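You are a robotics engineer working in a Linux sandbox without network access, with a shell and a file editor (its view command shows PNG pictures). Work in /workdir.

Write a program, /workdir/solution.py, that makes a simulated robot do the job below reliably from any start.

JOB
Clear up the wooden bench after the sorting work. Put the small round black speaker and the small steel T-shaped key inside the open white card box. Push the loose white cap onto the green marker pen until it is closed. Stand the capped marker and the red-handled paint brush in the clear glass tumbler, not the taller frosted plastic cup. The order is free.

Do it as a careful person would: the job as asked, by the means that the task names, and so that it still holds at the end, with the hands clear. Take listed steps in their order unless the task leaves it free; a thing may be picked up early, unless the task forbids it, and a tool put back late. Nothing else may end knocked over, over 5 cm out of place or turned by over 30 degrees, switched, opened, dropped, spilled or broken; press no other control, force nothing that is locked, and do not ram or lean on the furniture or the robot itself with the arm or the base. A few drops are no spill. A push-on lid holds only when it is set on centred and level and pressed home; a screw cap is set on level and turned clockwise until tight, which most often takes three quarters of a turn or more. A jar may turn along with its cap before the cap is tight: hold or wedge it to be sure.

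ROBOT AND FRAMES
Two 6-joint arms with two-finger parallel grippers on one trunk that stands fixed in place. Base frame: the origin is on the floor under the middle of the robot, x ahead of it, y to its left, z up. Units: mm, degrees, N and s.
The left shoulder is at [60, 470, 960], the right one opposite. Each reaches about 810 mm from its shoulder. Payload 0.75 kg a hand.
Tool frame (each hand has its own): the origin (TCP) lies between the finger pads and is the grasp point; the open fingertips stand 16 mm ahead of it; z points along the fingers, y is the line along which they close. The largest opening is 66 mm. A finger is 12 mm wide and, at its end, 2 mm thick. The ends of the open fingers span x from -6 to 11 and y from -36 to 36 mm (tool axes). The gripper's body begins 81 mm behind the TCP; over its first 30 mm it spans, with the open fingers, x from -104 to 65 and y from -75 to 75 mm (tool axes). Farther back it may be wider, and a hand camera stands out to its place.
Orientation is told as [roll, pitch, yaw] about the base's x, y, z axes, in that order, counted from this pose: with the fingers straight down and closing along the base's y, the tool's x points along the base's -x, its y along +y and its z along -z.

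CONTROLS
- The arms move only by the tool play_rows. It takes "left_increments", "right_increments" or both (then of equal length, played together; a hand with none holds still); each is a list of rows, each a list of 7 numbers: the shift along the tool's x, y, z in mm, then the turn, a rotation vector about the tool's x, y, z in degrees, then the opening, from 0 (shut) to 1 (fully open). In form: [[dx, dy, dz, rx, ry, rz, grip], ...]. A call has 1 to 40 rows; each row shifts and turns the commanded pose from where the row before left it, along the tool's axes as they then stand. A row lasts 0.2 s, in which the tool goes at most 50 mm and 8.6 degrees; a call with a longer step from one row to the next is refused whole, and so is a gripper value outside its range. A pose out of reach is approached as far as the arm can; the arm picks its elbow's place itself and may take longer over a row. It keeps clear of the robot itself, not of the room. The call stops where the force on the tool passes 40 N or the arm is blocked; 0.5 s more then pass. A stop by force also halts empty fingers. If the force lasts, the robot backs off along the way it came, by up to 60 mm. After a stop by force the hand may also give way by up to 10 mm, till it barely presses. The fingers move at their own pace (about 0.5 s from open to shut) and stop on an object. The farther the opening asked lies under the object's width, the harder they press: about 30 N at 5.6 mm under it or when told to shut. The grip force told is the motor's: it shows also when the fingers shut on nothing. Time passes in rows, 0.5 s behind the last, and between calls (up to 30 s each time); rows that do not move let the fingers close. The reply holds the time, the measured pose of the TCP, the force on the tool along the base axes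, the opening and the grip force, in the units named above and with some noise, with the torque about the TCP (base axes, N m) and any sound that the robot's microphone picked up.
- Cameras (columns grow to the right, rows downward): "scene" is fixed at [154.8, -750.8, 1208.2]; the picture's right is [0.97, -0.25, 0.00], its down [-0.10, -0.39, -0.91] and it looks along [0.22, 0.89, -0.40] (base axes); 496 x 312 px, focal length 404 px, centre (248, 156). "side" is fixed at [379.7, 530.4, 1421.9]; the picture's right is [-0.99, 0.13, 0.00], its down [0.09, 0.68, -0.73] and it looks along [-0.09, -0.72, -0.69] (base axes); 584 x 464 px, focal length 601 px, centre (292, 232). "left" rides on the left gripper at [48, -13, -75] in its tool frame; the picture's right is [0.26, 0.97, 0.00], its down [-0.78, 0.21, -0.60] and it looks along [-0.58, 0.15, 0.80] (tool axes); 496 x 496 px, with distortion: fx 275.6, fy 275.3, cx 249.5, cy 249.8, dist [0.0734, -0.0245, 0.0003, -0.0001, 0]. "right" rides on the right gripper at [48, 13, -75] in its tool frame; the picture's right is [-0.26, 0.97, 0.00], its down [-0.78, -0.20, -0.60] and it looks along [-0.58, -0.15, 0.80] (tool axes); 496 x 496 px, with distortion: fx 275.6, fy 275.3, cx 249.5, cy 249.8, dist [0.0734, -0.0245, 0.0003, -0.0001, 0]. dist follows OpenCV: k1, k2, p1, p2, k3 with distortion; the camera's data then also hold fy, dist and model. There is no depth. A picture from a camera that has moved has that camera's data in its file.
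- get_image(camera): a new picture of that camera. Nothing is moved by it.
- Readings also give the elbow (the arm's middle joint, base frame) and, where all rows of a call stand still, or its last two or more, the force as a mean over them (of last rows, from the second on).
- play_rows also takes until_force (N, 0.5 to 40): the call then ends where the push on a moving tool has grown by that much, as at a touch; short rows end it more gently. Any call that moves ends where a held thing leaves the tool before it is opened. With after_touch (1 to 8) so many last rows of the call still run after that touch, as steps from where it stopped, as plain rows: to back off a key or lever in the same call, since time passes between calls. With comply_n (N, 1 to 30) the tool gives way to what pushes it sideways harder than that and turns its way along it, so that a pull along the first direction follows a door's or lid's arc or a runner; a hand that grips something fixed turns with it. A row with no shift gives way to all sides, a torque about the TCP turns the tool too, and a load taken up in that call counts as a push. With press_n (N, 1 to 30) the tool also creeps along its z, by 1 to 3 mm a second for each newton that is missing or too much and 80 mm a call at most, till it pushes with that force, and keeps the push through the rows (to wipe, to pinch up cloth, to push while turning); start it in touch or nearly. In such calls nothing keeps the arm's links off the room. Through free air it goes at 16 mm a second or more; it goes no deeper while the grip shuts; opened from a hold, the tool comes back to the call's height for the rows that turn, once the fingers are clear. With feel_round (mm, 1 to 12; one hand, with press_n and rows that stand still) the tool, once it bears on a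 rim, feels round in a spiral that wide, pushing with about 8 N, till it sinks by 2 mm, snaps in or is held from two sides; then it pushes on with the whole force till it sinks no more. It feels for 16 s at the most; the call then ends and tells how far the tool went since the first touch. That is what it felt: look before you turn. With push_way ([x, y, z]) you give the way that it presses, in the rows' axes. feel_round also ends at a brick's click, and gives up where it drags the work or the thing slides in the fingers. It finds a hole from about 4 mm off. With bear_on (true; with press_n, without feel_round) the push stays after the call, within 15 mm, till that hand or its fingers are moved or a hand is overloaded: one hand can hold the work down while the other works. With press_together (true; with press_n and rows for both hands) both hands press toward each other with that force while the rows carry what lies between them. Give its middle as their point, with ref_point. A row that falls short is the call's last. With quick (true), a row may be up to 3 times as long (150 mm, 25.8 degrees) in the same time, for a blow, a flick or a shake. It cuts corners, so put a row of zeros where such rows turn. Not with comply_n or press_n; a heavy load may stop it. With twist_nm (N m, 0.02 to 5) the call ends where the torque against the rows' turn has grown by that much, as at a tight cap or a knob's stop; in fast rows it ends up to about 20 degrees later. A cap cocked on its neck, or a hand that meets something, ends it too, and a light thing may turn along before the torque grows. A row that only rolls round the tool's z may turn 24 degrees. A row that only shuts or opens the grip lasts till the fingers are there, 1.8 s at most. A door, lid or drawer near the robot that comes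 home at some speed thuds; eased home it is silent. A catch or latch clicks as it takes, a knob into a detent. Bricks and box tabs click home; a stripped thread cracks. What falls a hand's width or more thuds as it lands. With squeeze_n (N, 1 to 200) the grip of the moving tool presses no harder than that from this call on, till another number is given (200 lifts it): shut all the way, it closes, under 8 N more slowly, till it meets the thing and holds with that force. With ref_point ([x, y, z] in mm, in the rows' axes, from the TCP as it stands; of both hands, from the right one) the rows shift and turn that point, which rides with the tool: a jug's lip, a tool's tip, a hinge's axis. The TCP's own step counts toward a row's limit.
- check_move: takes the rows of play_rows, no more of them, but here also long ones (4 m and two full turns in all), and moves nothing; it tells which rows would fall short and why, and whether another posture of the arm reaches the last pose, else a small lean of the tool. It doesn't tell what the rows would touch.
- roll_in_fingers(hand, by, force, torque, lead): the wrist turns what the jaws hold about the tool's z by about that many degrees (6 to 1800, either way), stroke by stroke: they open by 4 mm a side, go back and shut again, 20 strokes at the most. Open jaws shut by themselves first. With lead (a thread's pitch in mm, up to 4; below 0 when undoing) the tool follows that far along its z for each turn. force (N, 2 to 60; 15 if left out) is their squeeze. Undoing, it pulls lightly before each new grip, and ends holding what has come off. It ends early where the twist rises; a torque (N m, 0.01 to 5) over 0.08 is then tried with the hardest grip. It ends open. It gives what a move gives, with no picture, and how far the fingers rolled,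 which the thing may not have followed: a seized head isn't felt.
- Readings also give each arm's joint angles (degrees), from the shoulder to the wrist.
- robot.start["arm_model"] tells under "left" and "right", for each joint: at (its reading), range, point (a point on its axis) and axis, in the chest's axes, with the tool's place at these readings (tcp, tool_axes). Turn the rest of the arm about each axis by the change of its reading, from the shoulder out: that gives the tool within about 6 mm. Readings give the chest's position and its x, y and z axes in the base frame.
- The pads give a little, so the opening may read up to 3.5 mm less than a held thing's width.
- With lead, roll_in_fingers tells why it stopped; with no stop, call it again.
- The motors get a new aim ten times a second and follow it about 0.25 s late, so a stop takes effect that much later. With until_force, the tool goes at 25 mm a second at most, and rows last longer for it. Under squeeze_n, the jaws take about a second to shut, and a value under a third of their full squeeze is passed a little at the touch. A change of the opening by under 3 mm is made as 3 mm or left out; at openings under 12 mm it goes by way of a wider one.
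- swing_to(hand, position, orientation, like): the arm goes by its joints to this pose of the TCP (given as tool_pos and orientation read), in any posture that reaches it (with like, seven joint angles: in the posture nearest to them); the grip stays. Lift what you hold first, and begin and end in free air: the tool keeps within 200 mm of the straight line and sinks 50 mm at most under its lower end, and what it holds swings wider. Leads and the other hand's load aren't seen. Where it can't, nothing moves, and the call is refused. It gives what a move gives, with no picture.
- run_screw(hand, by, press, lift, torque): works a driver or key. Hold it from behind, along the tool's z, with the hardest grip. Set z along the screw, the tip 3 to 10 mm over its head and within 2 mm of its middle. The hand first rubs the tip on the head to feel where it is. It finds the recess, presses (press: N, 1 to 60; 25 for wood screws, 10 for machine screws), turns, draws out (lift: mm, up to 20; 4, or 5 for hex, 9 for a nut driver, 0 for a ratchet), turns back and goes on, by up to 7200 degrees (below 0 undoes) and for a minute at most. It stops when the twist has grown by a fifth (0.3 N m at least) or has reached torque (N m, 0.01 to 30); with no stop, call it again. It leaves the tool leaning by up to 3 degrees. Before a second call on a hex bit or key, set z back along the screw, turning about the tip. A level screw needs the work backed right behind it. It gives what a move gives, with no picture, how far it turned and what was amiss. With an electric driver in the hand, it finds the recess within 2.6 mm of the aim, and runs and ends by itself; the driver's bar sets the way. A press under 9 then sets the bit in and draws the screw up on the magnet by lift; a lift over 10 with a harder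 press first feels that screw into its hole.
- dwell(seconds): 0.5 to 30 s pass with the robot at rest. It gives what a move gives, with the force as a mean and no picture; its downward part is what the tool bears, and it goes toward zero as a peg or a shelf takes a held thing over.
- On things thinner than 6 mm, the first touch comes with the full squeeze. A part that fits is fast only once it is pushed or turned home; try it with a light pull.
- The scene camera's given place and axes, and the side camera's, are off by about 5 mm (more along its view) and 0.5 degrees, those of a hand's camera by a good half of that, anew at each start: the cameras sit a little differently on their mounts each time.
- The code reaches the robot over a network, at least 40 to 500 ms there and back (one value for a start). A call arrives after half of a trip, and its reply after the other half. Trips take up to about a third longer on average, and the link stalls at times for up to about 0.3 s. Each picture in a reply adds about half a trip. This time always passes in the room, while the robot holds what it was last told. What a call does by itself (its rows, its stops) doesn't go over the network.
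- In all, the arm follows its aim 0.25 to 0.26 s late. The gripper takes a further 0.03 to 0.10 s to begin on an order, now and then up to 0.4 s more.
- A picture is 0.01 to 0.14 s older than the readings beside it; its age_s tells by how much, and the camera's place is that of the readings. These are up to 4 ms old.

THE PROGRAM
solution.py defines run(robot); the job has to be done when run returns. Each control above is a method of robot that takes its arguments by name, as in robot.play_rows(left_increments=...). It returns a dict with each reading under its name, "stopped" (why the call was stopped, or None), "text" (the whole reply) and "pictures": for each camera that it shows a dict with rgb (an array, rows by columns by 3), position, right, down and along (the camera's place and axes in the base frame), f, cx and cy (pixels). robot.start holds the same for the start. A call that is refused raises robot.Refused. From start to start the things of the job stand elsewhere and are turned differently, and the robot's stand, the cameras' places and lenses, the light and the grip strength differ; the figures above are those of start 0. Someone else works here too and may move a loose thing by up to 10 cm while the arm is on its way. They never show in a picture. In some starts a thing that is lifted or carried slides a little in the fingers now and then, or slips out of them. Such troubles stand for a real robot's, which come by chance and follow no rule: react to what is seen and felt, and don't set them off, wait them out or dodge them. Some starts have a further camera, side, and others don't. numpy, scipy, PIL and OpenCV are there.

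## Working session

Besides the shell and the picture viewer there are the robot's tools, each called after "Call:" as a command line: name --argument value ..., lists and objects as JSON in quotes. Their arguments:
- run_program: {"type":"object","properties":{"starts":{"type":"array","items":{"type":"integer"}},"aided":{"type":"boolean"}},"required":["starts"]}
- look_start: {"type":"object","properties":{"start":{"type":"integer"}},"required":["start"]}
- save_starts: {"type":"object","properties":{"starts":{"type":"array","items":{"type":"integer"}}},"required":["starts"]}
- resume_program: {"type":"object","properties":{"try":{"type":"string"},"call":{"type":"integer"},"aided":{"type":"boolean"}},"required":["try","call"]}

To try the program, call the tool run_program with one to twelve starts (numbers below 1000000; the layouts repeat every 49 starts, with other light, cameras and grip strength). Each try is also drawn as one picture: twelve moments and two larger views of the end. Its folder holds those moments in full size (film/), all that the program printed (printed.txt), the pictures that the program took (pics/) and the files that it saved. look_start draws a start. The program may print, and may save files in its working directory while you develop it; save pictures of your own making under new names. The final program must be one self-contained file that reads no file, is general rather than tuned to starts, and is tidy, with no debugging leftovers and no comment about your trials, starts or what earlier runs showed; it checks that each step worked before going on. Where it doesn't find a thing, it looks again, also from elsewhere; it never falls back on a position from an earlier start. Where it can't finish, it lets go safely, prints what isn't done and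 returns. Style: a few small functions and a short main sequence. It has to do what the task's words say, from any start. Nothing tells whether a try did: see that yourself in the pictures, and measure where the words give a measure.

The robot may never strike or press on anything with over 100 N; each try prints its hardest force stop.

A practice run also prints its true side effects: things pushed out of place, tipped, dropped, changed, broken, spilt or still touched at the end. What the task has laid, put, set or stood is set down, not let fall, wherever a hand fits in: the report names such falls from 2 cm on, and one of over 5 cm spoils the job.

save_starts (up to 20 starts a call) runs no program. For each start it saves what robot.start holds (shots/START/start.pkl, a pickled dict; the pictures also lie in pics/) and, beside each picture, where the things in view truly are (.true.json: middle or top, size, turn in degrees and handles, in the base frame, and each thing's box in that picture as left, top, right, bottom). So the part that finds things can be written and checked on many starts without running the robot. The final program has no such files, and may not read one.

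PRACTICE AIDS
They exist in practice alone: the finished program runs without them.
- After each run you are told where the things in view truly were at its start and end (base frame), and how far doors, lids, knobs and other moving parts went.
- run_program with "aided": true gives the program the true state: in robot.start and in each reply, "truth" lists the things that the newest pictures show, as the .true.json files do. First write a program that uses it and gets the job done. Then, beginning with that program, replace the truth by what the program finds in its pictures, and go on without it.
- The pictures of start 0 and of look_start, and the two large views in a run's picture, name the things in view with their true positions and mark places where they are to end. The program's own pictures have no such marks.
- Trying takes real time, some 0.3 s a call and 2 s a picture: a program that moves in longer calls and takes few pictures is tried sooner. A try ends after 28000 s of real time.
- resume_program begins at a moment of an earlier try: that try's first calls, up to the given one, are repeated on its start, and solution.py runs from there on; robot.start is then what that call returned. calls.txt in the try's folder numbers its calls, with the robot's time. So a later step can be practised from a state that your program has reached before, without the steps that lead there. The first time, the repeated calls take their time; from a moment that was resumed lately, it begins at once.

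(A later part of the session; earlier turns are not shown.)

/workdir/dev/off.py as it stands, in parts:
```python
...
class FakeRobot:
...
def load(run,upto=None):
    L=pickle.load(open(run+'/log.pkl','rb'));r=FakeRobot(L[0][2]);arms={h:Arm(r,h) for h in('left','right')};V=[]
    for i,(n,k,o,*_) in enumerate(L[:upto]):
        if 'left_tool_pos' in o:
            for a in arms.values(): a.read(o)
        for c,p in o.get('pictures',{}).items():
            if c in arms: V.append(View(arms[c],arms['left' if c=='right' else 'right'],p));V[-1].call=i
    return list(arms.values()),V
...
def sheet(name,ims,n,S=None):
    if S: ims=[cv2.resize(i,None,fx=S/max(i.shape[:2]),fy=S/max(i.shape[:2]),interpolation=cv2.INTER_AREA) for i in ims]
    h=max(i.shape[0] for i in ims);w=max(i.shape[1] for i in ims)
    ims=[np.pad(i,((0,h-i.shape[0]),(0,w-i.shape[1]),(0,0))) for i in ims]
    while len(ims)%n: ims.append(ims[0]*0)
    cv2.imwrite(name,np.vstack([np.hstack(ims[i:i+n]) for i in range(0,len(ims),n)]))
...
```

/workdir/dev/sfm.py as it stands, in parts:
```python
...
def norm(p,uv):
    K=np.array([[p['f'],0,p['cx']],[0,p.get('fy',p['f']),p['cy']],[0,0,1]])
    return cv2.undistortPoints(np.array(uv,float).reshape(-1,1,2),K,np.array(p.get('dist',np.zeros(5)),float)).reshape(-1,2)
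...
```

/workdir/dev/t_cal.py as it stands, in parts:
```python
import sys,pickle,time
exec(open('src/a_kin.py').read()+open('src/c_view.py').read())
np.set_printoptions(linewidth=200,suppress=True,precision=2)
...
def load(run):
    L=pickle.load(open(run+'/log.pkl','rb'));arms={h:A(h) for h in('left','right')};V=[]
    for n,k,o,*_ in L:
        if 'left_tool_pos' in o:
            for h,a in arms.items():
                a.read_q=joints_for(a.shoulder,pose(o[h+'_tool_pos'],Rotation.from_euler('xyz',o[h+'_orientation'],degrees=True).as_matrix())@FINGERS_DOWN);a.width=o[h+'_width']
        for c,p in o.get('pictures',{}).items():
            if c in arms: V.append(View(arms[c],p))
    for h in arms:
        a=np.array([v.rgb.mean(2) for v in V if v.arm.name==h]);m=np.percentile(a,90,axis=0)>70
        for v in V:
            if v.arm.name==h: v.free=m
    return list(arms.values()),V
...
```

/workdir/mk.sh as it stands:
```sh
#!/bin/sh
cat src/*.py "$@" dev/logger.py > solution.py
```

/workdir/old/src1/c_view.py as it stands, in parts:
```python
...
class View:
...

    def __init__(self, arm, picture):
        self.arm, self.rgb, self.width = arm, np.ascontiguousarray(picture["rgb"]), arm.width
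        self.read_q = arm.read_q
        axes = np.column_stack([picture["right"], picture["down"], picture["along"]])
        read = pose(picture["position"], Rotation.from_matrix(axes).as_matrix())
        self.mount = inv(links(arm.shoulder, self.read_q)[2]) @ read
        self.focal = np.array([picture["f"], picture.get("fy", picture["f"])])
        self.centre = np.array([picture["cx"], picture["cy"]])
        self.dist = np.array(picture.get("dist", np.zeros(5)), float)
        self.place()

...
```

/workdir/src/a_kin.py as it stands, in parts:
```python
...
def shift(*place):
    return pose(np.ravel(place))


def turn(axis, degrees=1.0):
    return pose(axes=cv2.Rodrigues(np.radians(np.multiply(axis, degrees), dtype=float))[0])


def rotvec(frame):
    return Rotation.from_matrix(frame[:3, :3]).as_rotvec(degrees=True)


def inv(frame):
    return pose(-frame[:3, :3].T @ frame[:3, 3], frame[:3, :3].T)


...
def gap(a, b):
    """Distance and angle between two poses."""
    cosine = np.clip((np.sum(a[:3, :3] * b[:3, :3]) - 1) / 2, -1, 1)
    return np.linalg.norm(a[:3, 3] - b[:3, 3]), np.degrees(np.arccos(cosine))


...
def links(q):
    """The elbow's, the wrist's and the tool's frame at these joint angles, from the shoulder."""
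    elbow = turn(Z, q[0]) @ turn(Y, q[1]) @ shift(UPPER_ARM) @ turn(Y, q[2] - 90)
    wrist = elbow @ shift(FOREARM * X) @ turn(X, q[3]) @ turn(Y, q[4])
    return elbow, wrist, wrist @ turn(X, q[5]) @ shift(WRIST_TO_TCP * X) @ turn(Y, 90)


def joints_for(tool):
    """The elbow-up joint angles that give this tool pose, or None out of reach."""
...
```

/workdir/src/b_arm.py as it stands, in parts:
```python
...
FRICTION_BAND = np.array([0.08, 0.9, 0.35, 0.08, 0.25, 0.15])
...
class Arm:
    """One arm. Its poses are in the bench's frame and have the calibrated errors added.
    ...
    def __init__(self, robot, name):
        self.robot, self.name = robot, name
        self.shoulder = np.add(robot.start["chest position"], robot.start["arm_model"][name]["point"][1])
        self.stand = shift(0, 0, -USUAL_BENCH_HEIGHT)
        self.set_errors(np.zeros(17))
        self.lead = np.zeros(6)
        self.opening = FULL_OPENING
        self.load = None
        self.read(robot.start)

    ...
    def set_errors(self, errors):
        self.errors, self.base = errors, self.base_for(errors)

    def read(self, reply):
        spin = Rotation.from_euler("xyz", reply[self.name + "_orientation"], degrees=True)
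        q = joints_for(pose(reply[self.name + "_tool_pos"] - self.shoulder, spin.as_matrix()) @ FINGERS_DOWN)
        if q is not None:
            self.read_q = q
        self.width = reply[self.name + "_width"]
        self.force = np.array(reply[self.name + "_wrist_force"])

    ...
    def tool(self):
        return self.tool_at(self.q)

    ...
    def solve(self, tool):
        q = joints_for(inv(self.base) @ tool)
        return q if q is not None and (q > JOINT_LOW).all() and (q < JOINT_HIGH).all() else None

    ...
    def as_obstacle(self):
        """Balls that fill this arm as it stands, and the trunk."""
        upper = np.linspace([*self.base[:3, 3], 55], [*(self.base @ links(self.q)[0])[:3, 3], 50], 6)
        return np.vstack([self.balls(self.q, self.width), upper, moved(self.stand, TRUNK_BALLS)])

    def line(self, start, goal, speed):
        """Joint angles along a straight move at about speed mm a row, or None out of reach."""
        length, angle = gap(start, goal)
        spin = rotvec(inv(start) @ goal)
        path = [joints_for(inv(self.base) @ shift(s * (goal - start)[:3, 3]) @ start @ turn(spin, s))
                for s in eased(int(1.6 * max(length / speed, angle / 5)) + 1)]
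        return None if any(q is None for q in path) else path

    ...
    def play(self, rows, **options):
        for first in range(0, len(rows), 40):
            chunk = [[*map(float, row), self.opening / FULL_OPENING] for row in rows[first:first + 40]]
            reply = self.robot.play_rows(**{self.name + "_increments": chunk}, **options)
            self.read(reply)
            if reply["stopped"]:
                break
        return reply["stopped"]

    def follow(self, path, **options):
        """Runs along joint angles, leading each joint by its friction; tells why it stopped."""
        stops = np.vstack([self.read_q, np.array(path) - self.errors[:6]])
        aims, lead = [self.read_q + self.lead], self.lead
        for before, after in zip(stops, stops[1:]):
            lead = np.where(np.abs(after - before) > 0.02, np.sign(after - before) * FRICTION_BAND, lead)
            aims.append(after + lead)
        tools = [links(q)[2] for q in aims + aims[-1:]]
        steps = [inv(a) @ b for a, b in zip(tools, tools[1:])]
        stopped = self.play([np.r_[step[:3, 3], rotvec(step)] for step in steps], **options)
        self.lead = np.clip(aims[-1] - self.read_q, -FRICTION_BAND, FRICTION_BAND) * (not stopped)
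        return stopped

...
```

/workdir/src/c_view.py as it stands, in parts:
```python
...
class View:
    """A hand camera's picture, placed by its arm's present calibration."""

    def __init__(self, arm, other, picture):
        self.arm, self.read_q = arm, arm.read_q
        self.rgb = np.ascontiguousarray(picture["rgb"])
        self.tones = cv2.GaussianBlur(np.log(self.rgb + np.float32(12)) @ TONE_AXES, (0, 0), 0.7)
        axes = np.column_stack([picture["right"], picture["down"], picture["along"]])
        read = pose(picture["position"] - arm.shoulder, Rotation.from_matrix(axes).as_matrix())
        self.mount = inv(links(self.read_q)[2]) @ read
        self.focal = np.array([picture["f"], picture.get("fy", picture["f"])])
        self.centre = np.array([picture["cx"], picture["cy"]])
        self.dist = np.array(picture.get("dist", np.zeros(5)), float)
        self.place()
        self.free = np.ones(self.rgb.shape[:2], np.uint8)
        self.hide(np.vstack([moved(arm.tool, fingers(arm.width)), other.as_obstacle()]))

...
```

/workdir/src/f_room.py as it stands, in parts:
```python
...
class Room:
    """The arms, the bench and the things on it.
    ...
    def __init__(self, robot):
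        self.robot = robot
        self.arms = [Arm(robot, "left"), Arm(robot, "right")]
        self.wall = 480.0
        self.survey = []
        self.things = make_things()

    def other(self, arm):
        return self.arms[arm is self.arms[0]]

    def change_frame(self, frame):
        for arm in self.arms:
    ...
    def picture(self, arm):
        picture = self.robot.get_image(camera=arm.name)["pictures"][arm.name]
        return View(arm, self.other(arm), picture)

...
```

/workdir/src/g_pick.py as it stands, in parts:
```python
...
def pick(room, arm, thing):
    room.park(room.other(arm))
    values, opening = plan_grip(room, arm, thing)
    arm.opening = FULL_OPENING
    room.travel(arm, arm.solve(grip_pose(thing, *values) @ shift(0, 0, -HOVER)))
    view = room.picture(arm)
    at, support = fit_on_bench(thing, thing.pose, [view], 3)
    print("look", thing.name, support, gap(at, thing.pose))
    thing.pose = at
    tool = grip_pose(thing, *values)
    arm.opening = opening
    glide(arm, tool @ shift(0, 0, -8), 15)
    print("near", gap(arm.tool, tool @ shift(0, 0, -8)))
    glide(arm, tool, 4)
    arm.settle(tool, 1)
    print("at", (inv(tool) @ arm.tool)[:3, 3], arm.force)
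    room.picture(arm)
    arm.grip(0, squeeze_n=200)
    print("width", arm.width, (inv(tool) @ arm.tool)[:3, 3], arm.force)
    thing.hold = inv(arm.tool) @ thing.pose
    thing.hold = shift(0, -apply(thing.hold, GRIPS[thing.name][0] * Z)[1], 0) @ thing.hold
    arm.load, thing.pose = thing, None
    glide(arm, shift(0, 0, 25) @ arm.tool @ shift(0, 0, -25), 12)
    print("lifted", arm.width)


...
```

View /workdir/v/a.png

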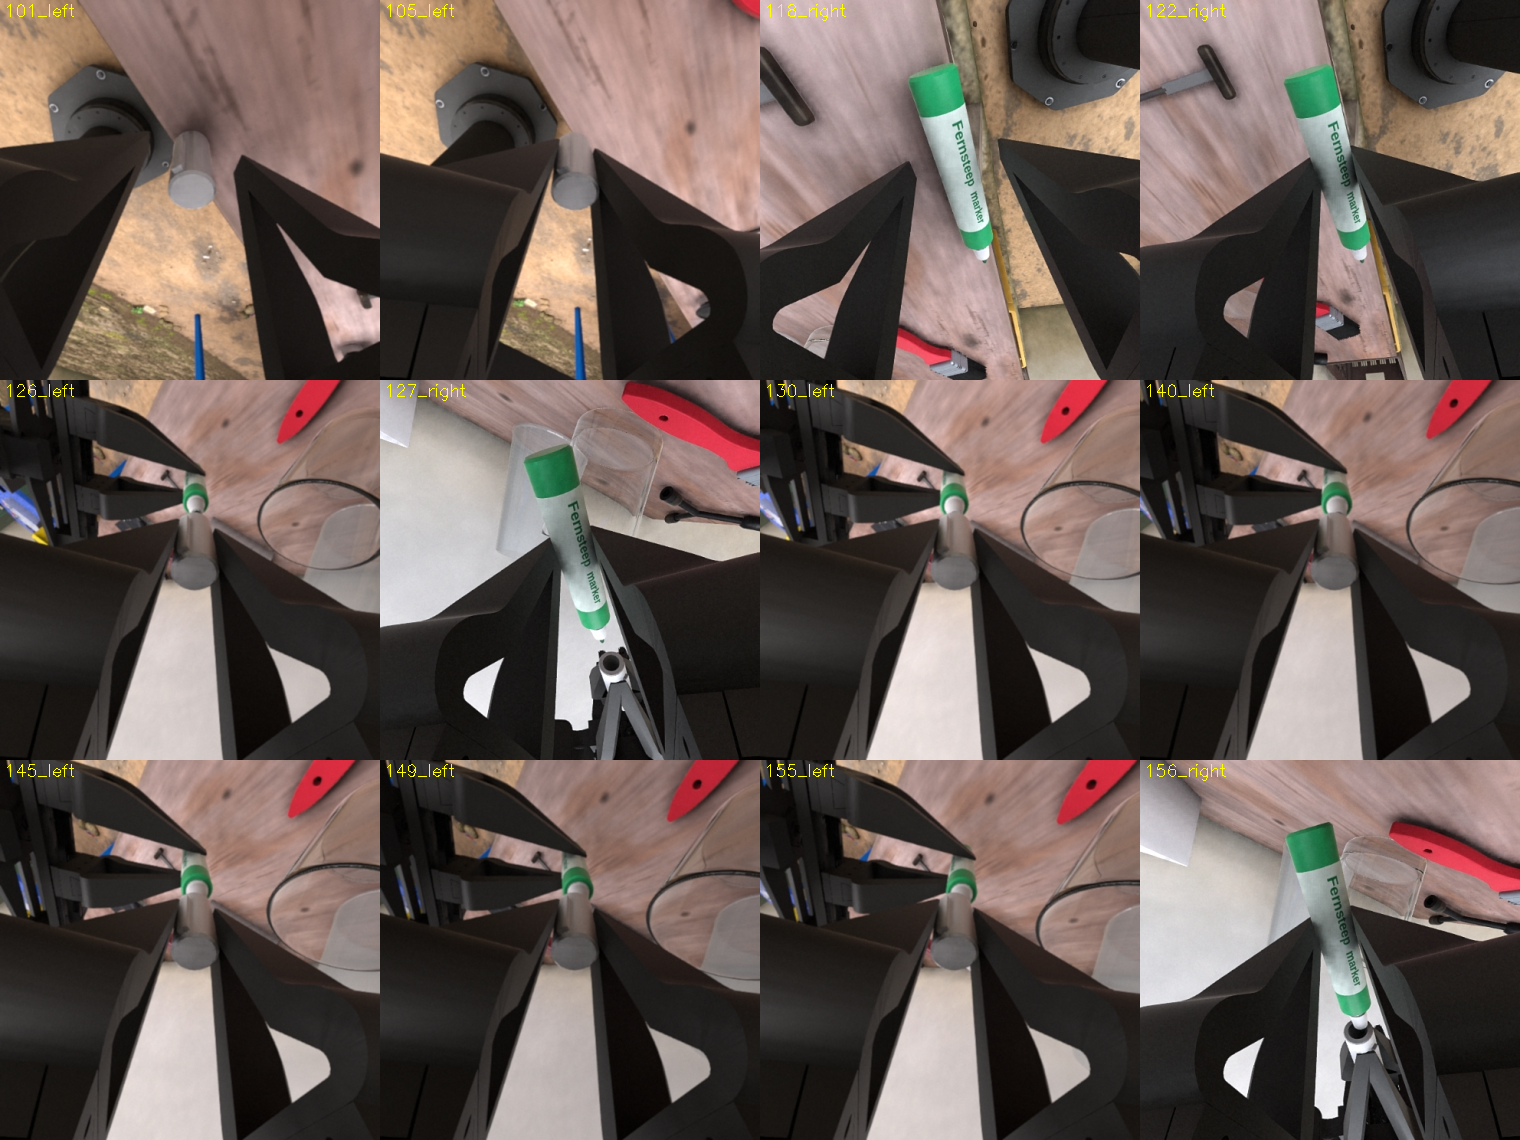

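```bash
cd /workdir; cat > /tmp/t.py <<'E'
exec(open('dev/off.py').read())
def jac(q):
    T=links(q)[2];J=np.zeros((6,6))
    for k in range(6):
        U=links(q+np.eye(6)[k]*.01)[2];J[:3,k]=(U-T)[:3,3]/1000/np.radians(.01);J[3:,k]=rotvec(U@inv(T))/.01
    return J
D={'left':[],'right':[]}
for run in ['runs/009_start2','runs/007_start12','runs/007_start44']:
  L=pickle.load(open(run+'/log.pkl','rb'));r=FakeRobot(L[0][2]);arms={h:Arm(r,h) for h in('left','right')}
  cmd={h:links(a.read_q)[2] for h,a in arms.items()};D={'left':[],'right':[]}
  for n,k,o in L:
    if n!='play_rows': continue
    for h,a in arms.items():
        for row in k.get(h+'_increments',[]): cmd[h]=cmd[h]@shift(row[:3])@turn(row[3:6])
        a.read(o);w=np.r_[o[h+'_wrist_force'],o[h+'_torque']]
        D[h].append(np.r_[joints_for(cmd[h])-a.read_q,jac(a.read_q).T@w])
  for h in D:
    d=np.array(D[h]);print(run,h,[ '%.0f(%.2f)'%(np.polyfit(np.radians(d[:,k]),d[:,6+k],1)[0],np.corrcoef(d[:,k],d[:,6+k])[0,1]) for k in range(6)])
    if '009' in run: print(d[-9:])
a=cv2.imread('runs/009_start2/pics/127_right.png')[280:440,230:370];b=cv2.imread('runs/009_start2/pics/156_right.png')[280:440,230:370]
c=cv2.imread('runs/009_start2/pics/126_left.png')[110:270,185:325];d=cv2.imread('runs/009_start2/pics/138_left.png')[110:270,185:325]
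sheet('v/a.png',[cv2.resize(x,None,fx=2.8,fy=2.8,interpolation=cv2.INTER_CUBIC) for x in(a,b,c,d)],4)
E
python /tmp/t.py
```

```text
runs/009_start2 left ['-99(-0.60)', '-64(-0.57)', '-439(-0.72)', '-21(-0.28)', '-73(-0.14)', '-0(-0.03)']
[[-0.08 -1.71 -0.43 -0.08 -0.1   0.24 -0.59  4.29  3.12  1.06  0.04  0.  ]
 [-0.51  0.15  0.34 -0.32 -1.21  0.3  -1.45 -0.27  3.19  0.71  2.83  0.01]
 [-0.74  0.48  0.46  0.03 -0.75 -0.3   1.71 -2.7  -0.99  0.02  0.57  0.1 ]
 [-1.17  1.03  0.27  0.36 -0.28 -0.61  3.08 -5.04 -4.27 -0.74 -0.89  0.09]
 [-1.54  1.17 -0.21  0.27 -0.28 -0.32  1.04 -1.51  3.47  1.22  2.63  0.03]
 [-1.87  1.38 -0.11 -0.04 -0.33 -0.29  3.82 -3.6  -0.93  0.57  0.65  0.11]
 [-1.98  1.63 -0.05 -0.37 -0.1   0.14  4.01 -4.25 -0.81  0.54  0.93  0.08]
 [-2.27  1.66 -0.07 -0.22 -0.12  0.02  4.71 -5.17 -0.49  0.82  1.47  0.08]
 [-2.5   1.82 -0.08 -0.34 -0.03  0.07  4.81 -4.71  0.44  1.06  1.38  0.04]]
runs/009_start2 right ['-49(-0.37)', '-31(-0.27)', '-182(-0.46)', '2(0.10)', '26(0.05)', '0(0.07)']
[[ 0.05 -0.22  0.71 -1.39 -0.26  1.57 -0.2  -1.64 -0.59 -0.11  0.45  0.02]
 [ 0.2  -0.23  0.64 -1.18 -0.12  0.99 -0.46 -1.59 -0.48  0.01  0.38  0.13]
 [ 0.39 -0.26  0.63 -1.3  -0.09  0.96 -0.87 -0.73  0.08  0.02  0.49  0.02]
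 [ 0.4  -0.35  0.53 -1.27 -0.05  1.14 -0.86 -0.43  0.46 -0.04  0.58 -0.11]
 [ 0.33 -0.6   0.4  -1.43 -0.12  1.19 -0.68 -0.13  0.48 -0.06  0.42 -0.13]
 [ 0.5  -0.73  0.34 -1.59 -0.18  1.08 -0.74  0.42  0.75  0.24  0.2   0.07]
 [ 0.6  -0.9   0.07 -1.24 -0.14  0.51 -0.8   1.46  1.73  0.45  0.25  0.03]
 [ 0.78 -1.18 -0.12 -1.17 -0.19  0.4  -1.53  2.96  2.99  0.54  0.46 -0.17]
 [ 0.91 -1.31 -0.25 -1.4  -0.28  0.34 -2.34  3.81  3.94  0.82  0.69 -0.09]]
runs/007_start12 left ['12(0.09)', '25(0.35)', '-255(-0.55)', '-0(-0.01)', '28(0.08)', '-1(-0.29)']
runs/007_start12 right ['10(0.05)', '36(0.44)', '-494(-0.84)', '10(0.15)', '35(0.06)', '-3(-0.51)']
runs/007_start44 left ['0(0.00)', '12(0.24)', '-299(-0.64)', '18(0.34)', '149(0.32)', '-4(-0.48)']
runs/007_start44 right ['22(0.19)', '18(0.22)', '-356(-0.68)', '7(0.12)', '-87(-0.19)', '-2(-0.28)']
```

View /workdir/v/a.png

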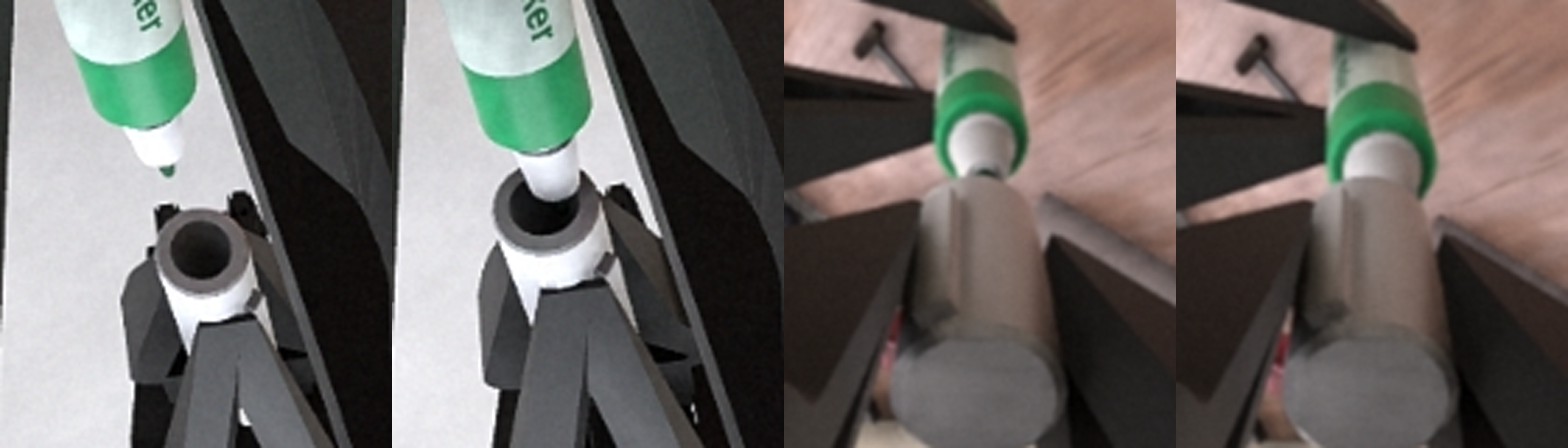

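```bash
cd /workdir; sed -n '84,104p' runs/009_start2/calls.txt | cut -c1-150
python - <<'E'
s=open('src/b_arm.py').read()
s=s.replace('''        self.lead = np.clip(aims[-1] - self.read_q, -FRICTION_BAND, FRICTION_BAND) * (not stopped)
''','''        dragged = (self.read_q - stops[-2]) * np.sign(lead) > 0.03
        slack = np.clip(aims[-1] - self.read_q, -FRICTION_BAND, FRICTION_BAND)
        self.lead = np.where(dragged, lead, slack) * (not stopped)
''')
s=s.replace('''            self.read(reply)
''','''            self.read(reply)
            self.other.read(reply)
''')
open('src/b_arm.py','w').write(s)
s=open('src/f_room.py').read()
s=s.replace('''        self.wall = 480.0
''','''        self.arms[0].other, self.arms[1].other = self.arms[::-1]
        self.wall = 480.0
''')
s=s.replace('''    def other(self, arm):
        return self.arms[arm is self.arms[0]]

''','').replace('self.other(arm)','arm.other').replace('View(arm, arm.other, picture)','View(arm, picture)')
open('src/f_room.py','w').write(s)
s=open('src/c_view.py').read()
s=s.replace('def __init__(self, arm, other, picture)','def __init__(self, arm, picture)').replace(' other.as_obstacle()',' arm.other.as_obstacle()')
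open('src/c_view.py','w').write(s)
s=open('src/g_pick.py').read().replace('room.other(arm)','arm.other');open('src/g_pick.py','w').write(s)
s=open('src/b_arm.py').read().replace('self.load = None','self.load = self.other = None');open('src/b_arm.py','w').write(s)
s=open('dev/off.py').read().replace("View(arms[c],arms['left' if c=='right' else 'right'],p)","View(arms[c],p)").replace(";V=[]\n",";V=[];arms['left'].other=arms['right'];arms['right'].other=arms['left']\n");open('dev/off.py','w').write(s)
E
cat > dev/res.py <<'E'
def restore(robot,run):
    room=Room(robot);st,er,room.wall=_pk.load(open(f'/workdir/runs/{run}/cal.pkl','rb'))
    for a,e in zip(room.arms,er): a.stand=st;a.set_errors(e)
    P=_pk.load(open(f'/workdir/runs/{run}/things.pkl','rb'));T={t.name:t for t in room.things}
    for k,t in T.items(): t.pose,t.hold=P[k]
    return room,T
E
cat > dev/exp6.py <<'E'
def run(robot):
    room,T=restore(robot,'009_start2');L,R=room.arms;cap,mk=T['cap'],T['marker'];L.load=cap;R.load=mk;L.opening=R.opening=0
    b=L.tool@cap.hold@shift(0,0,-40)@inv(cap.hold)
    for rep in range(3):
        o=''
        for g in (70,50,40,34,30,27,24):
            goal=b@cap.hold@shift(0,0,g)@inv(cap.hold)
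            s=L.follow(L.line(L.tool,goal,[4,8,2][rep]));o+=str((inv(goal)@L.tool)[:3,3].round(1))
        print(o)
    print(L.solve(goal)-L.solve(b@cap.hold@shift(0,0,g+10)@inv(cap.hold)))
E
./mk.sh dev/res.py dev/exp6.py
```

```text
84 245.4 s get_image
85 247.8 s play_rows
86 249.2 s play_rows
87 250.3 s play_rows
88 251.3 s play_rows
89 252.3 s play_rows
90 253.4 s play_rows
91 254.4 s play_rows
92 255.5 s play_rows
93 255.6 s get_image
94 257.2 s play_rows
95 259.4 s play_rows
96 259.6 s get_image
97 269.3 s play_rows
98 274.1 s play_rows
99 274.3 s get_image
100 274.5 s get_image
101 276.9 s play_rows
102 277.9 s play_rows
103 278.1 s get_image
104 279.9 s play_rows
```

Call:
resume_program --try "009_start2" --call 98

```text
start 2: the program ran to its end; ended at 320 s after 21 calls; force stops 0; side effects: green marker is still touched; green marker/cap is still touched; green marker/cap does not stay where it was left; picture: runs/010_start2/film.png
truly, at the start (base frame, mm): small black speaker middle [425.0, -202.0, 742.0], turned -122.0 degrees; white card insert top [612.0, -65.0, 736.0], turned 30.0 degrees; small steel t key middle [476.0, -84.0, 738.0], turned -178.0 degrees; green marker middle [395.0, -25.0, 743.0], turned 0.0 degrees; glass tumbler middle [550.0, 130.0, 780.0], turned -90.0 degrees; narrow red paint brush middle [475.0, 170.0, 741.0], turned 110.0 degrees; marker cap middle [395.0, 102.0, 752.0], turned -90.0 degrees; frosted plastic cup middle [638.0, 110.0, 797.0], turned -90.0 degrees; black three-way socket wrench middle [565.0, 285.0, 742.0], turned -90.0 degrees; pale grey light switch middle [477.0, -302.0, 740.0], turned -73.0 degrees; black webbing strap middle [466.0, -338.0, 743.0], its own corners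 [[464.0, -465.0, 735.0], [456.0, -305.0, 747.0], [437.0, -282.0, 741.0], [434.0, -458.0, 735.0]], 88% lying open; white card insert middle [612.0, -65.0, 763.0], turned 30.0 degrees
truly, at the end (base frame, mm): small black speaker middle [425.0, -202.0, 742.0], turned -122.0 degrees; white card insert top [612.0, -65.0, 736.0], turned 30.0 degrees; small steel t key middle [476.0, -84.0, 738.0], turned -178.0 degrees; green marker middle [475.0, 81.0, 834.0], turned 14.0 degrees; glass tumbler middle [550.0, 130.0, 780.0], turned -90.0 degrees; narrow red paint brush middle [475.0, 170.0, 741.0], turned 110.0 degrees; marker cap middle [481.0, 133.0, 896.0], turned -17.0 degrees; frosted plastic cup middle [638.0, 110.0, 797.0], turned -90.0 degrees; white card insert middle [612.0, -65.0, 763.0], turned 30.0 degrees; black three-way socket wrench middle [565.0, 285.0, 742.0], turned -90.0 degrees; black trim bar middle [620.0, -170.0, 741.0], turned 0.0 degrees; pale grey light switch middle [477.0, -302.0, 740.0], turned -73.0 degrees; red perfume bottle middle [621.0, -271.0, 749.0], turned 35.0 degrees; black webbing strap middle [466.0, -338.0, 743.0], its own corners [[464.0, -465.0, 735.0], [456.0, -305.0, 747.0], [437.0, -282.0, 741.0], [434.0, -458.0, 735.0]], 88% lying open; blue bottle opener middle [596.0, -343.0, 736.0], turned -150.0 degrees
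[-4.2 -0.4 -3.7][-2.2 -1.9 -4.4][ 0.3  0.2 -0.9][-0.2  0.5  0.6][-0.5 -0.4 -0.8][ 0.2 -0.3 -0.4][2.2 0.8 1.4]
[2.6 0.7 4.2][-4.3 -2.4 -4.5][-1.7  0.7 -1.1][ 0.9  0.1 -0.3][0.9 0.1 1.4][-0.7  0.1 -0.8][0.9 0.1 0.7]
[3.5 1.9 4.3][-2.7 -0.8 -2.3][ 0.1  0.2 -1.8][-0.3 -0.3 -0.3][-0.3  0.1  1.1][1.1 1.  0.3][ 1.3 -0.7 -0.4]
[-0.79  0.89 -0.05 -0.4  -1.09  0.16]
```

```bash
cd /workdir; cat > /tmp/t.py <<'E'
exec(open('dev/off.py').read())
def jac(q):
    T=links(q)[2];J=np.zeros((6,6))
    for k in range(6):
        U=links(q+np.eye(6)[k]*.01)[2];J[:3,k]=(U-T)[:3,3]/1000/np.radians(.01);J[3:,k]=rotvec(U@inv(T))/.01
    return J
h='left'
L=pickle.load(open('runs/010_start2/log.pkl','rb'));r=FakeRobot(L[0][2]);a=Arm(r,h);cmd=links(a.read_q)[2]
for n,k,o in L:
    if n!='play_rows': continue
    q0=a.read_q;c0=joints_for(cmd)
    for row in k.get(h+'_increments',[]): cmd=cmd@shift(row[:3])@turn(row[3:6])
    a.read(o);w=np.r_[o[h+'_wrist_force'],o[h+'_torque']];c=joints_for(cmd)
    f=lambda v:' '.join('%5.2f'%x for x in v)
    print(f((a.read_q-q0)[[0,1,2,4]]),'|',f((c-c0)[[0,1,2,4]]),'|',f((c-a.read_q)),'|',f((jac(a.read_q).T@w)[[0,1,2,4]]))
E
python /tmp/t.py
```

```text
 2.51 -2.53 -1.01  3.77 |  2.48 -3.29 -0.71  3.75 | -0.03 -0.76  0.30  0.22 -0.02  0.36 |  0.74  2.91  0.06 -1.70
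-1.57  0.85  1.54 -3.02 | -1.85  3.54  1.63 -3.13 | -0.32  1.93  0.39  0.44 -0.13 -0.02 |  0.35 -2.46 -1.69  0.18
-0.84  1.56 -0.40 -0.76 | -0.93  1.67 -1.20 -0.75 | -0.40  2.04 -0.42  0.42 -0.13 -0.30 | -2.28  0.33  4.84  3.62
-0.63  0.83 -0.43 -0.54 | -0.56  0.63 -0.12 -0.66 | -0.34  1.85 -0.10  0.16 -0.24  0.26 | -2.28  0.54  4.38  3.47
-0.27  0.10  0.13 -0.38 | -0.25  0.16  1.00 -0.56 | -0.32  1.91  0.77 -0.05 -0.42  0.45 |  1.03 -3.08 -2.86 -0.58
-0.20  0.31  0.11 -0.33 | -0.22  0.33  0.15 -0.50 | -0.34  1.93  0.80 -0.12 -0.60  0.43 |  0.91 -3.18 -2.64 -0.24
-0.20  0.52  0.06 -0.36 | -0.26  0.29  0.01 -0.50 | -0.40  1.70  0.75 -0.20 -0.75  0.38 | -0.40 -2.05 -0.18  1.16
 3.56 -3.66  0.13  4.79 |  3.74 -5.92 -0.94  5.55 | -0.22 -0.56 -0.32  0.60  0.01  0.09 | -0.20  4.38  2.17 -0.81
-1.67  0.31  0.00 -2.55 | -1.69  3.01 -0.20 -2.54 | -0.24  2.14 -0.52  0.37  0.02  0.39 | -1.68  0.04  3.49  3.01
-0.61  1.80 -0.52 -0.52 | -0.67  1.71 -0.12 -0.64 | -0.31  2.05 -0.12  0.38 -0.10 -0.09 | -0.15 -1.64  0.17  1.20
-0.52  0.44  0.32 -0.54 | -0.54  0.42  1.11 -0.79 | -0.33  2.03  0.67  0.06 -0.35  0.17 |  0.79 -2.81 -2.51 -0.27
-0.50  0.42  0.06 -0.81 | -0.35  0.34  0.06 -0.68 | -0.18  1.96  0.67 -0.30 -0.22  0.86 |  0.54 -2.51 -1.68  0.19
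-0.03  0.06  0.08 -0.36 | -0.09  0.18 -0.71 -0.20 | -0.24  2.08 -0.13 -0.10 -0.06  0.51 | -1.44 -0.43  2.74  2.57
-0.25  0.47  0.03 -0.18 | -0.30  0.39 -0.12 -0.17 | -0.28  2.00 -0.28  0.27 -0.05 -0.15 | -2.11 -0.90  2.68  2.50
 3.68 -3.06 -0.59  5.64 |  3.75 -5.62 -0.56  5.77 | -0.22 -0.55 -0.24  0.54  0.08 -0.16 | -0.01  4.67  2.72 -0.57
-1.75  0.36  0.36 -3.00 | -1.80  2.57  1.14 -3.23 | -0.27  1.66  0.53  0.20 -0.15  0.23 |  0.34 -2.20 -1.84 -0.08
-0.55  1.07  0.20 -0.73 | -0.71  1.22  0.14 -0.87 | -0.43  1.82  0.48  0.21 -0.28  0.12 |  0.44 -1.98 -1.10  0.38
-0.63  0.59  0.06 -0.90 | -0.64  0.68 -0.06 -0.80 | -0.44  1.91  0.36  0.39 -0.18 -0.14 |  0.67 -3.00 -2.48 -0.19
-0.37  0.78 -0.59  0.02 | -0.33  0.45 -0.84 -0.34 | -0.39  1.57  0.10  0.36 -0.54 -0.13 | -1.87  0.37  5.14  3.74
-0.12  0.06  0.38 -0.59 | -0.20 -1.87  1.12 -0.69 | -0.48 -0.36  0.84  0.20 -0.63  0.11 |  2.87  1.00 -3.72 -3.13
-0.32 -0.06  0.31 -0.38 | -0.30  1.95  0.02 -0.42 | -0.46  1.66  0.55 -0.03 -0.67 -0.13 |  0.06 -1.62 -0.10  0.92
```

```bash
cd /workdir; cat > /tmp/t.py <<'E'
exec(open('dev/off.py').read())
import matplotlib;matplotlib.use('Agg');import matplotlib.pyplot as P
E
python /tmp/t.py 2>&1 | tail -1; cat > /tmp/t.py <<'E'
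exec(open('dev/off.py').read())
for run in sorted(glob.glob('runs/007*'))+['runs/009_start2']:
  L=pickle.load(open(run+'/log.pkl','rb'));r=FakeRobot(L[0][2]);arms={h:Arm(r,h) for h in('left','right')}
  cmd={h:links(a.read_q)[2] for h,a in arms.items()};D={'left':[],'right':[]}
  for n,k,o in L[:95]:
    if n!='play_rows': continue
    for h,a in arms.items():
        if h+'_increments' not in k: continue
        cs=[cmd[h]]
        for row in k[h+'_increments']: cs.append(cs[-1]@shift(row[:3])@turn(row[3:6]))
        cmd[h]=cs[-1];q0=a.read_q;a.read(o);c=joints_for(cmd[h]);d=c-joints_for(cs[max(0,len(cs)-7)])
        el,wr,to=links(a.read_q);reach=np.linalg.norm(wr[:2,3])/1000;fore=np.linalg.norm((wr+to)[:2,3]/2-el[:2,3])/1000
        if np.abs(k[h+'_increments'][-1][:6]).max()<1e-6: D[h].append(np.r_[c-a.read_q,np.sign(d)*(np.abs(d)>.25)*(np.abs(a.read_q-q0)>2),reach,fore])
  for h in D:
    d=np.array(D[h]);o=run[5:]+' '+h
    for j in range(6):
        m=d[:,6+j]!=0;x=d[m,12]-.45 if j!=2 else d[m,13]-.3;s=d[m,6+j]
        A=np.c_[s,s*x,1+0*s] if j in(1,2) else np.c_[s,1+0*s];c=np.linalg.lstsq(A,d[m,j],rcond=None)[0]
        o+=' |'+' '.join('%.2f'%v for v in c[:-1])+' ~%.2f'%np.std(A@c-d[m,j])
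    print(o)
E
python /tmp/t.py
```

```text
ModuleNotFoundError: No module named 'matplotlib'
007_start12 left |-0.02 ~0.24 |1.02 3.88 ~0.34 |0.46 -6.44 ~0.26 |-0.13 ~0.47 |0.25 ~0.20 |0.19 ~0.59
007_start12 right |-0.05 ~0.23 |0.82 2.50 ~0.21 |0.30 0.45 ~0.28 |-0.00 ~0.26 |0.15 ~0.23 |0.23 ~0.34
007_start18 left |0.21 ~0.15 |0.79 2.60 ~0.47 |0.38 -4.75 ~0.22 |0.13 ~0.18 |0.22 ~0.29 |0.10 ~0.12
007_start18 right |26.84 ~82.95 |-6.21 -33.08 ~23.76 |-4.41 19.19 ~21.62 |5.46 ~13.65 |0.61 ~12.29 |-2.99 ~41.11
007_start2 left |0.02 ~0.31 |0.95 4.15 ~0.27 |0.46 -7.63 ~0.31 |-0.01 ~0.38 |0.25 ~0.26 |0.47 ~0.39
007_start2 right |0.05 ~0.25 |0.87 1.43 ~0.45 |0.15 4.40 ~0.39 |0.06 ~0.32 |0.20 ~0.24 |0.30 ~0.27
007_start24 left |-0.07 ~0.32 |0.76 0.27 ~0.30 |0.34 -1.83 ~0.21 |-0.03 ~0.59 |0.20 ~0.18 |0.31 ~0.62
007_start24 right |-0.04 ~0.26 |1.05 4.89 ~0.23 |0.31 0.75 ~0.28 |-0.08 ~0.52 |0.06 ~0.25 |0.06 ~0.51
007_start44 left |0.04 ~0.18 |0.80 1.21 ~0.38 |0.30 -2.16 ~0.39 |-0.02 ~0.35 |0.15 ~0.23 |0.26 ~0.24
007_start44 right |-0.01 ~0.26 |0.78 2.48 ~0.28 |0.25 3.91 ~0.26 |-0.02 ~0.17 |0.14 ~0.31 |0.18 ~0.42
009_start2 left |-0.02 ~0.20 |0.99 5.20 ~0.19 |0.30 -0.29 ~0.20 |0.06 ~0.39 |0.13 ~0.19 |0.23 ~0.31
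009_start2 right |0.08 ~0.18 |0.96 3.52 ~0.31 |0.33 0.60 ~0.22 |0.07 ~0.23 |0.26 ~0.22 |0.23 ~0.24
```

```bash
cd /workdir; cat > /tmp/t.py <<'E'
exec(open('dev/off.py').read())
run='runs/007_start18';h='right'
L=pickle.load(open(run+'/log.pkl','rb'));r=FakeRobot(L[0][2]);a=Arm(r,h);cmd=links(a.read_q)[2]
for i,(n,k,o) in enumerate(L):
    if n!='play_rows' or h+'_increments' not in k: continue
    for row in k[h+'_increments']: cmd=cmd@shift(row[:3])@turn(row[3:6])
    a.read(o);print(i,len(k[h+'_increments']),a.read_q.round(),np.round(gap(cmd,links(a.read_q)[2]),1),o['right_joint angles'],o['stopped'])
E
python /tmp/t.py
```

```text
2 5 [ 21. -21. 112.   0.  90.  21.] [3.8 0.7] [21.1, -20.8, 0.0, 111.5, 0.1, 89.6, 21.0] None
17 40 [ 69.  -3. 107. -33.  75. -97.] [3.9 0.7] [69.3, -3.0, 0.0, 106.5, -32.7, 75.4, -97.0] None
18 8 [  72.   -2.  106.  -34.   74. -104.] [3.1 0.6] [72.0, -2.0, 0.0, 106.2, -34.5, 74.4, -103.9] None
20 40 [ 63.  -5. 106. -24.  65.  60.] [12.   2.6] [62.9, -5.2, 0.0, 105.8, -23.7, 65.4, 59.9] None
21 22 [ 59.  -7. 106. -20.  62. 120.] [11.3  1.9] [59.4, -6.8, 0.0, 105.7, -19.6, 61.9, 119.5] None
23 32 [ 70.  16.  76. -25.  78.   6.] [3.8 0.7] [69.6, 16.3, 0.0, 75.5, -24.7, 78.3, 5.9] None
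25 16 [ 73.  18.  76. -28.  74.  69.] [1.3 0.4] [73.2, 18.0, 0.0, 76.0, -27.7, 74.3, 69.2] None
27 13 [ 36. -13. 115.  13.  49.  49.] [7.5 1.3] [36.2, -12.9, 0.0, 114.9, 12.7, 48.8, 49.3] None
29 6 [ 50. -29. 132. -16.  44.  82.] [4.3 1.1] [49.9, -28.9, 0.0, 131.8, -15.7, 44.4, 82.0] None
31 13 [ 21. -21. 112.   0.  90.  21.] [2.4 0.3] [21.1, -21.1, 0.0, 111.9, 0.2, 89.8, 20.9] None
42 38 [-34. -34. 146.   7.  97. -54.] [91.1 39.9] [-33.9, -34.2, 0.0, 145.6, 6.7, 96.7, -54.1] None
44 37 [-26. -37. 146.   6.  94. -63.] [ 89.6 142.8] [-25.5, -36.8, 0.0, 146.0, 5.8, 94.2, -62.5] None
46 14 [ 23. -21. 132.  -7.  64. -33.] [228.  142.3] [22.9, -20.7, 0.0, 132.2, -6.6, 63.7, -32.7] None
48 24 [  23.  -20.  133.   -2.   51. -124.] [288.5 142.3] [23.0, -20.4, 0.0, 133.1, -1.7, 51.4, -124.2] None
50 16 [  40.   42.   52.  -10.  107. -109.] [614.2 142.1] [40.2, 42.1, 0.0, 52.2, -10.0, 106.7, -109.3] None
52 14 [ 41.  35.  60.  -7.  92. -63.] [668.2 141.9] [40.6, 35.4, 0.0, 60.1, -7.0, 92.0, -63.0] None
54 8 [ 33.  10.  96.  -3.  78. -89.] [484.  142.3] [33.1, 9.6, 0.0, 96.2, -2.8, 78.5, -89.0] None
56 11 [ 50. -27. 140. -22.  70. -91.] [189.1 142.5] [49.7, -26.8, 0.0, 140.1, -21.6, 69.7, -91.6] None
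58 40 [ 20. -22. 112.   3.  90.  19.] [335.6 141.6] [20.4, -22.0, 0.0, 111.6, 2.7, 90.3, 18.9] None
```

```bash
cd /workdir; cat > /tmp/t.py <<'E'
exec(open('dev/off.py').read())
run='runs/007_start18';h='right'
L=pickle.load(open(run+'/log.pkl','rb'));r=FakeRobot(L[0][2]);a=Arm(r,h);cmd=links(a.read_q)[2]
for i,(n,k,o) in enumerate(L[:46]):
    if i in(41,42,44): print(i,n,list(k),[l for l in o['text'].split('\n') if not l.startswith(('left_','right_','chest'))])
    if n!='play_rows' or h+'_increments' not in k: continue
    for j,row in enumerate(k[h+'_increments']):
        cmd=cmd@shift(row[:3])@turn(row[3:6])
        if i==42 and j%4==0: print(joints_for(cmd))
import collections
C=collections.Counter()
for f in glob.glob('runs/00[789]*/log.pkl'):
    for n,k,o in pickle.load(open(f,'rb')):
        C.update([x for x in o if x not in L[0][2]])
print(C)
E
python /tmp/t.py
```

```text
41 play_rows ['left_increments'] ['clock: 127.3', "left joints allow a turn about the tool's z of: [190.0, -150.0]"]
42 play_rows ['right_increments'] ['clock: 131.6', "right hand out of reach, approached as far as the arm can: row 18 (row 18: the arm would meet the robot's body; short by 7.0 mm and 1.0 degrees)", "right joints allow a turn about the tool's z of: [20.0, 0.0]"]
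[ 20.63 -20.44 112.51   1.04  90.08  19.37]
[ 18.85 -17.15 118.79   6.75  93.47   1.66]
[ 14.61 -19.32 122.17   7.9   94.49  -6.42]
[ -9.76 -26.96 133.94   7.13  95.73 -30.32]
[-34.   -34.56 145.72   6.27  97.   -54.09]
[-38.01 -35.95 146.49   8.62  94.97 -59.76]
[-39.37 -37.1  144.61  21.23  85.59 -70.56]
[-40.98 -38.01 143.69  24.89  81.26 -75.7 ]
[-51.04 -42.35 142.03  13.9   75.27 -83.95]
[ -66.44  -38.52  145.63   20.21   77.47 -101.22]
44 play_rows ['right_increments'] ['clock: 133.7', "right hand out of reach, approached as far as the arm can: row 7 (row 7: the arm would meet the robot's body; short by 2.0 mm and 3.0 degrees)", "right joints allow a turn about the tool's z of: [50.0, 0.0]"]
Counter({'taken': 215, "left joints allow a turn about the tool's z of": 169, "right joints allow a turn about the tool's z of": 149, 'left_mean force': 3, 'right_mean force': 3, 'right hand out of reach, approached as far as the arm can': 2, 'the left wrist leant on something, up to 14 N': 1, 'the left wrist leant on something, up to 28 N': 1, 'stops so far': 1, 'stopped in row 10 (right hand)': 1})
```

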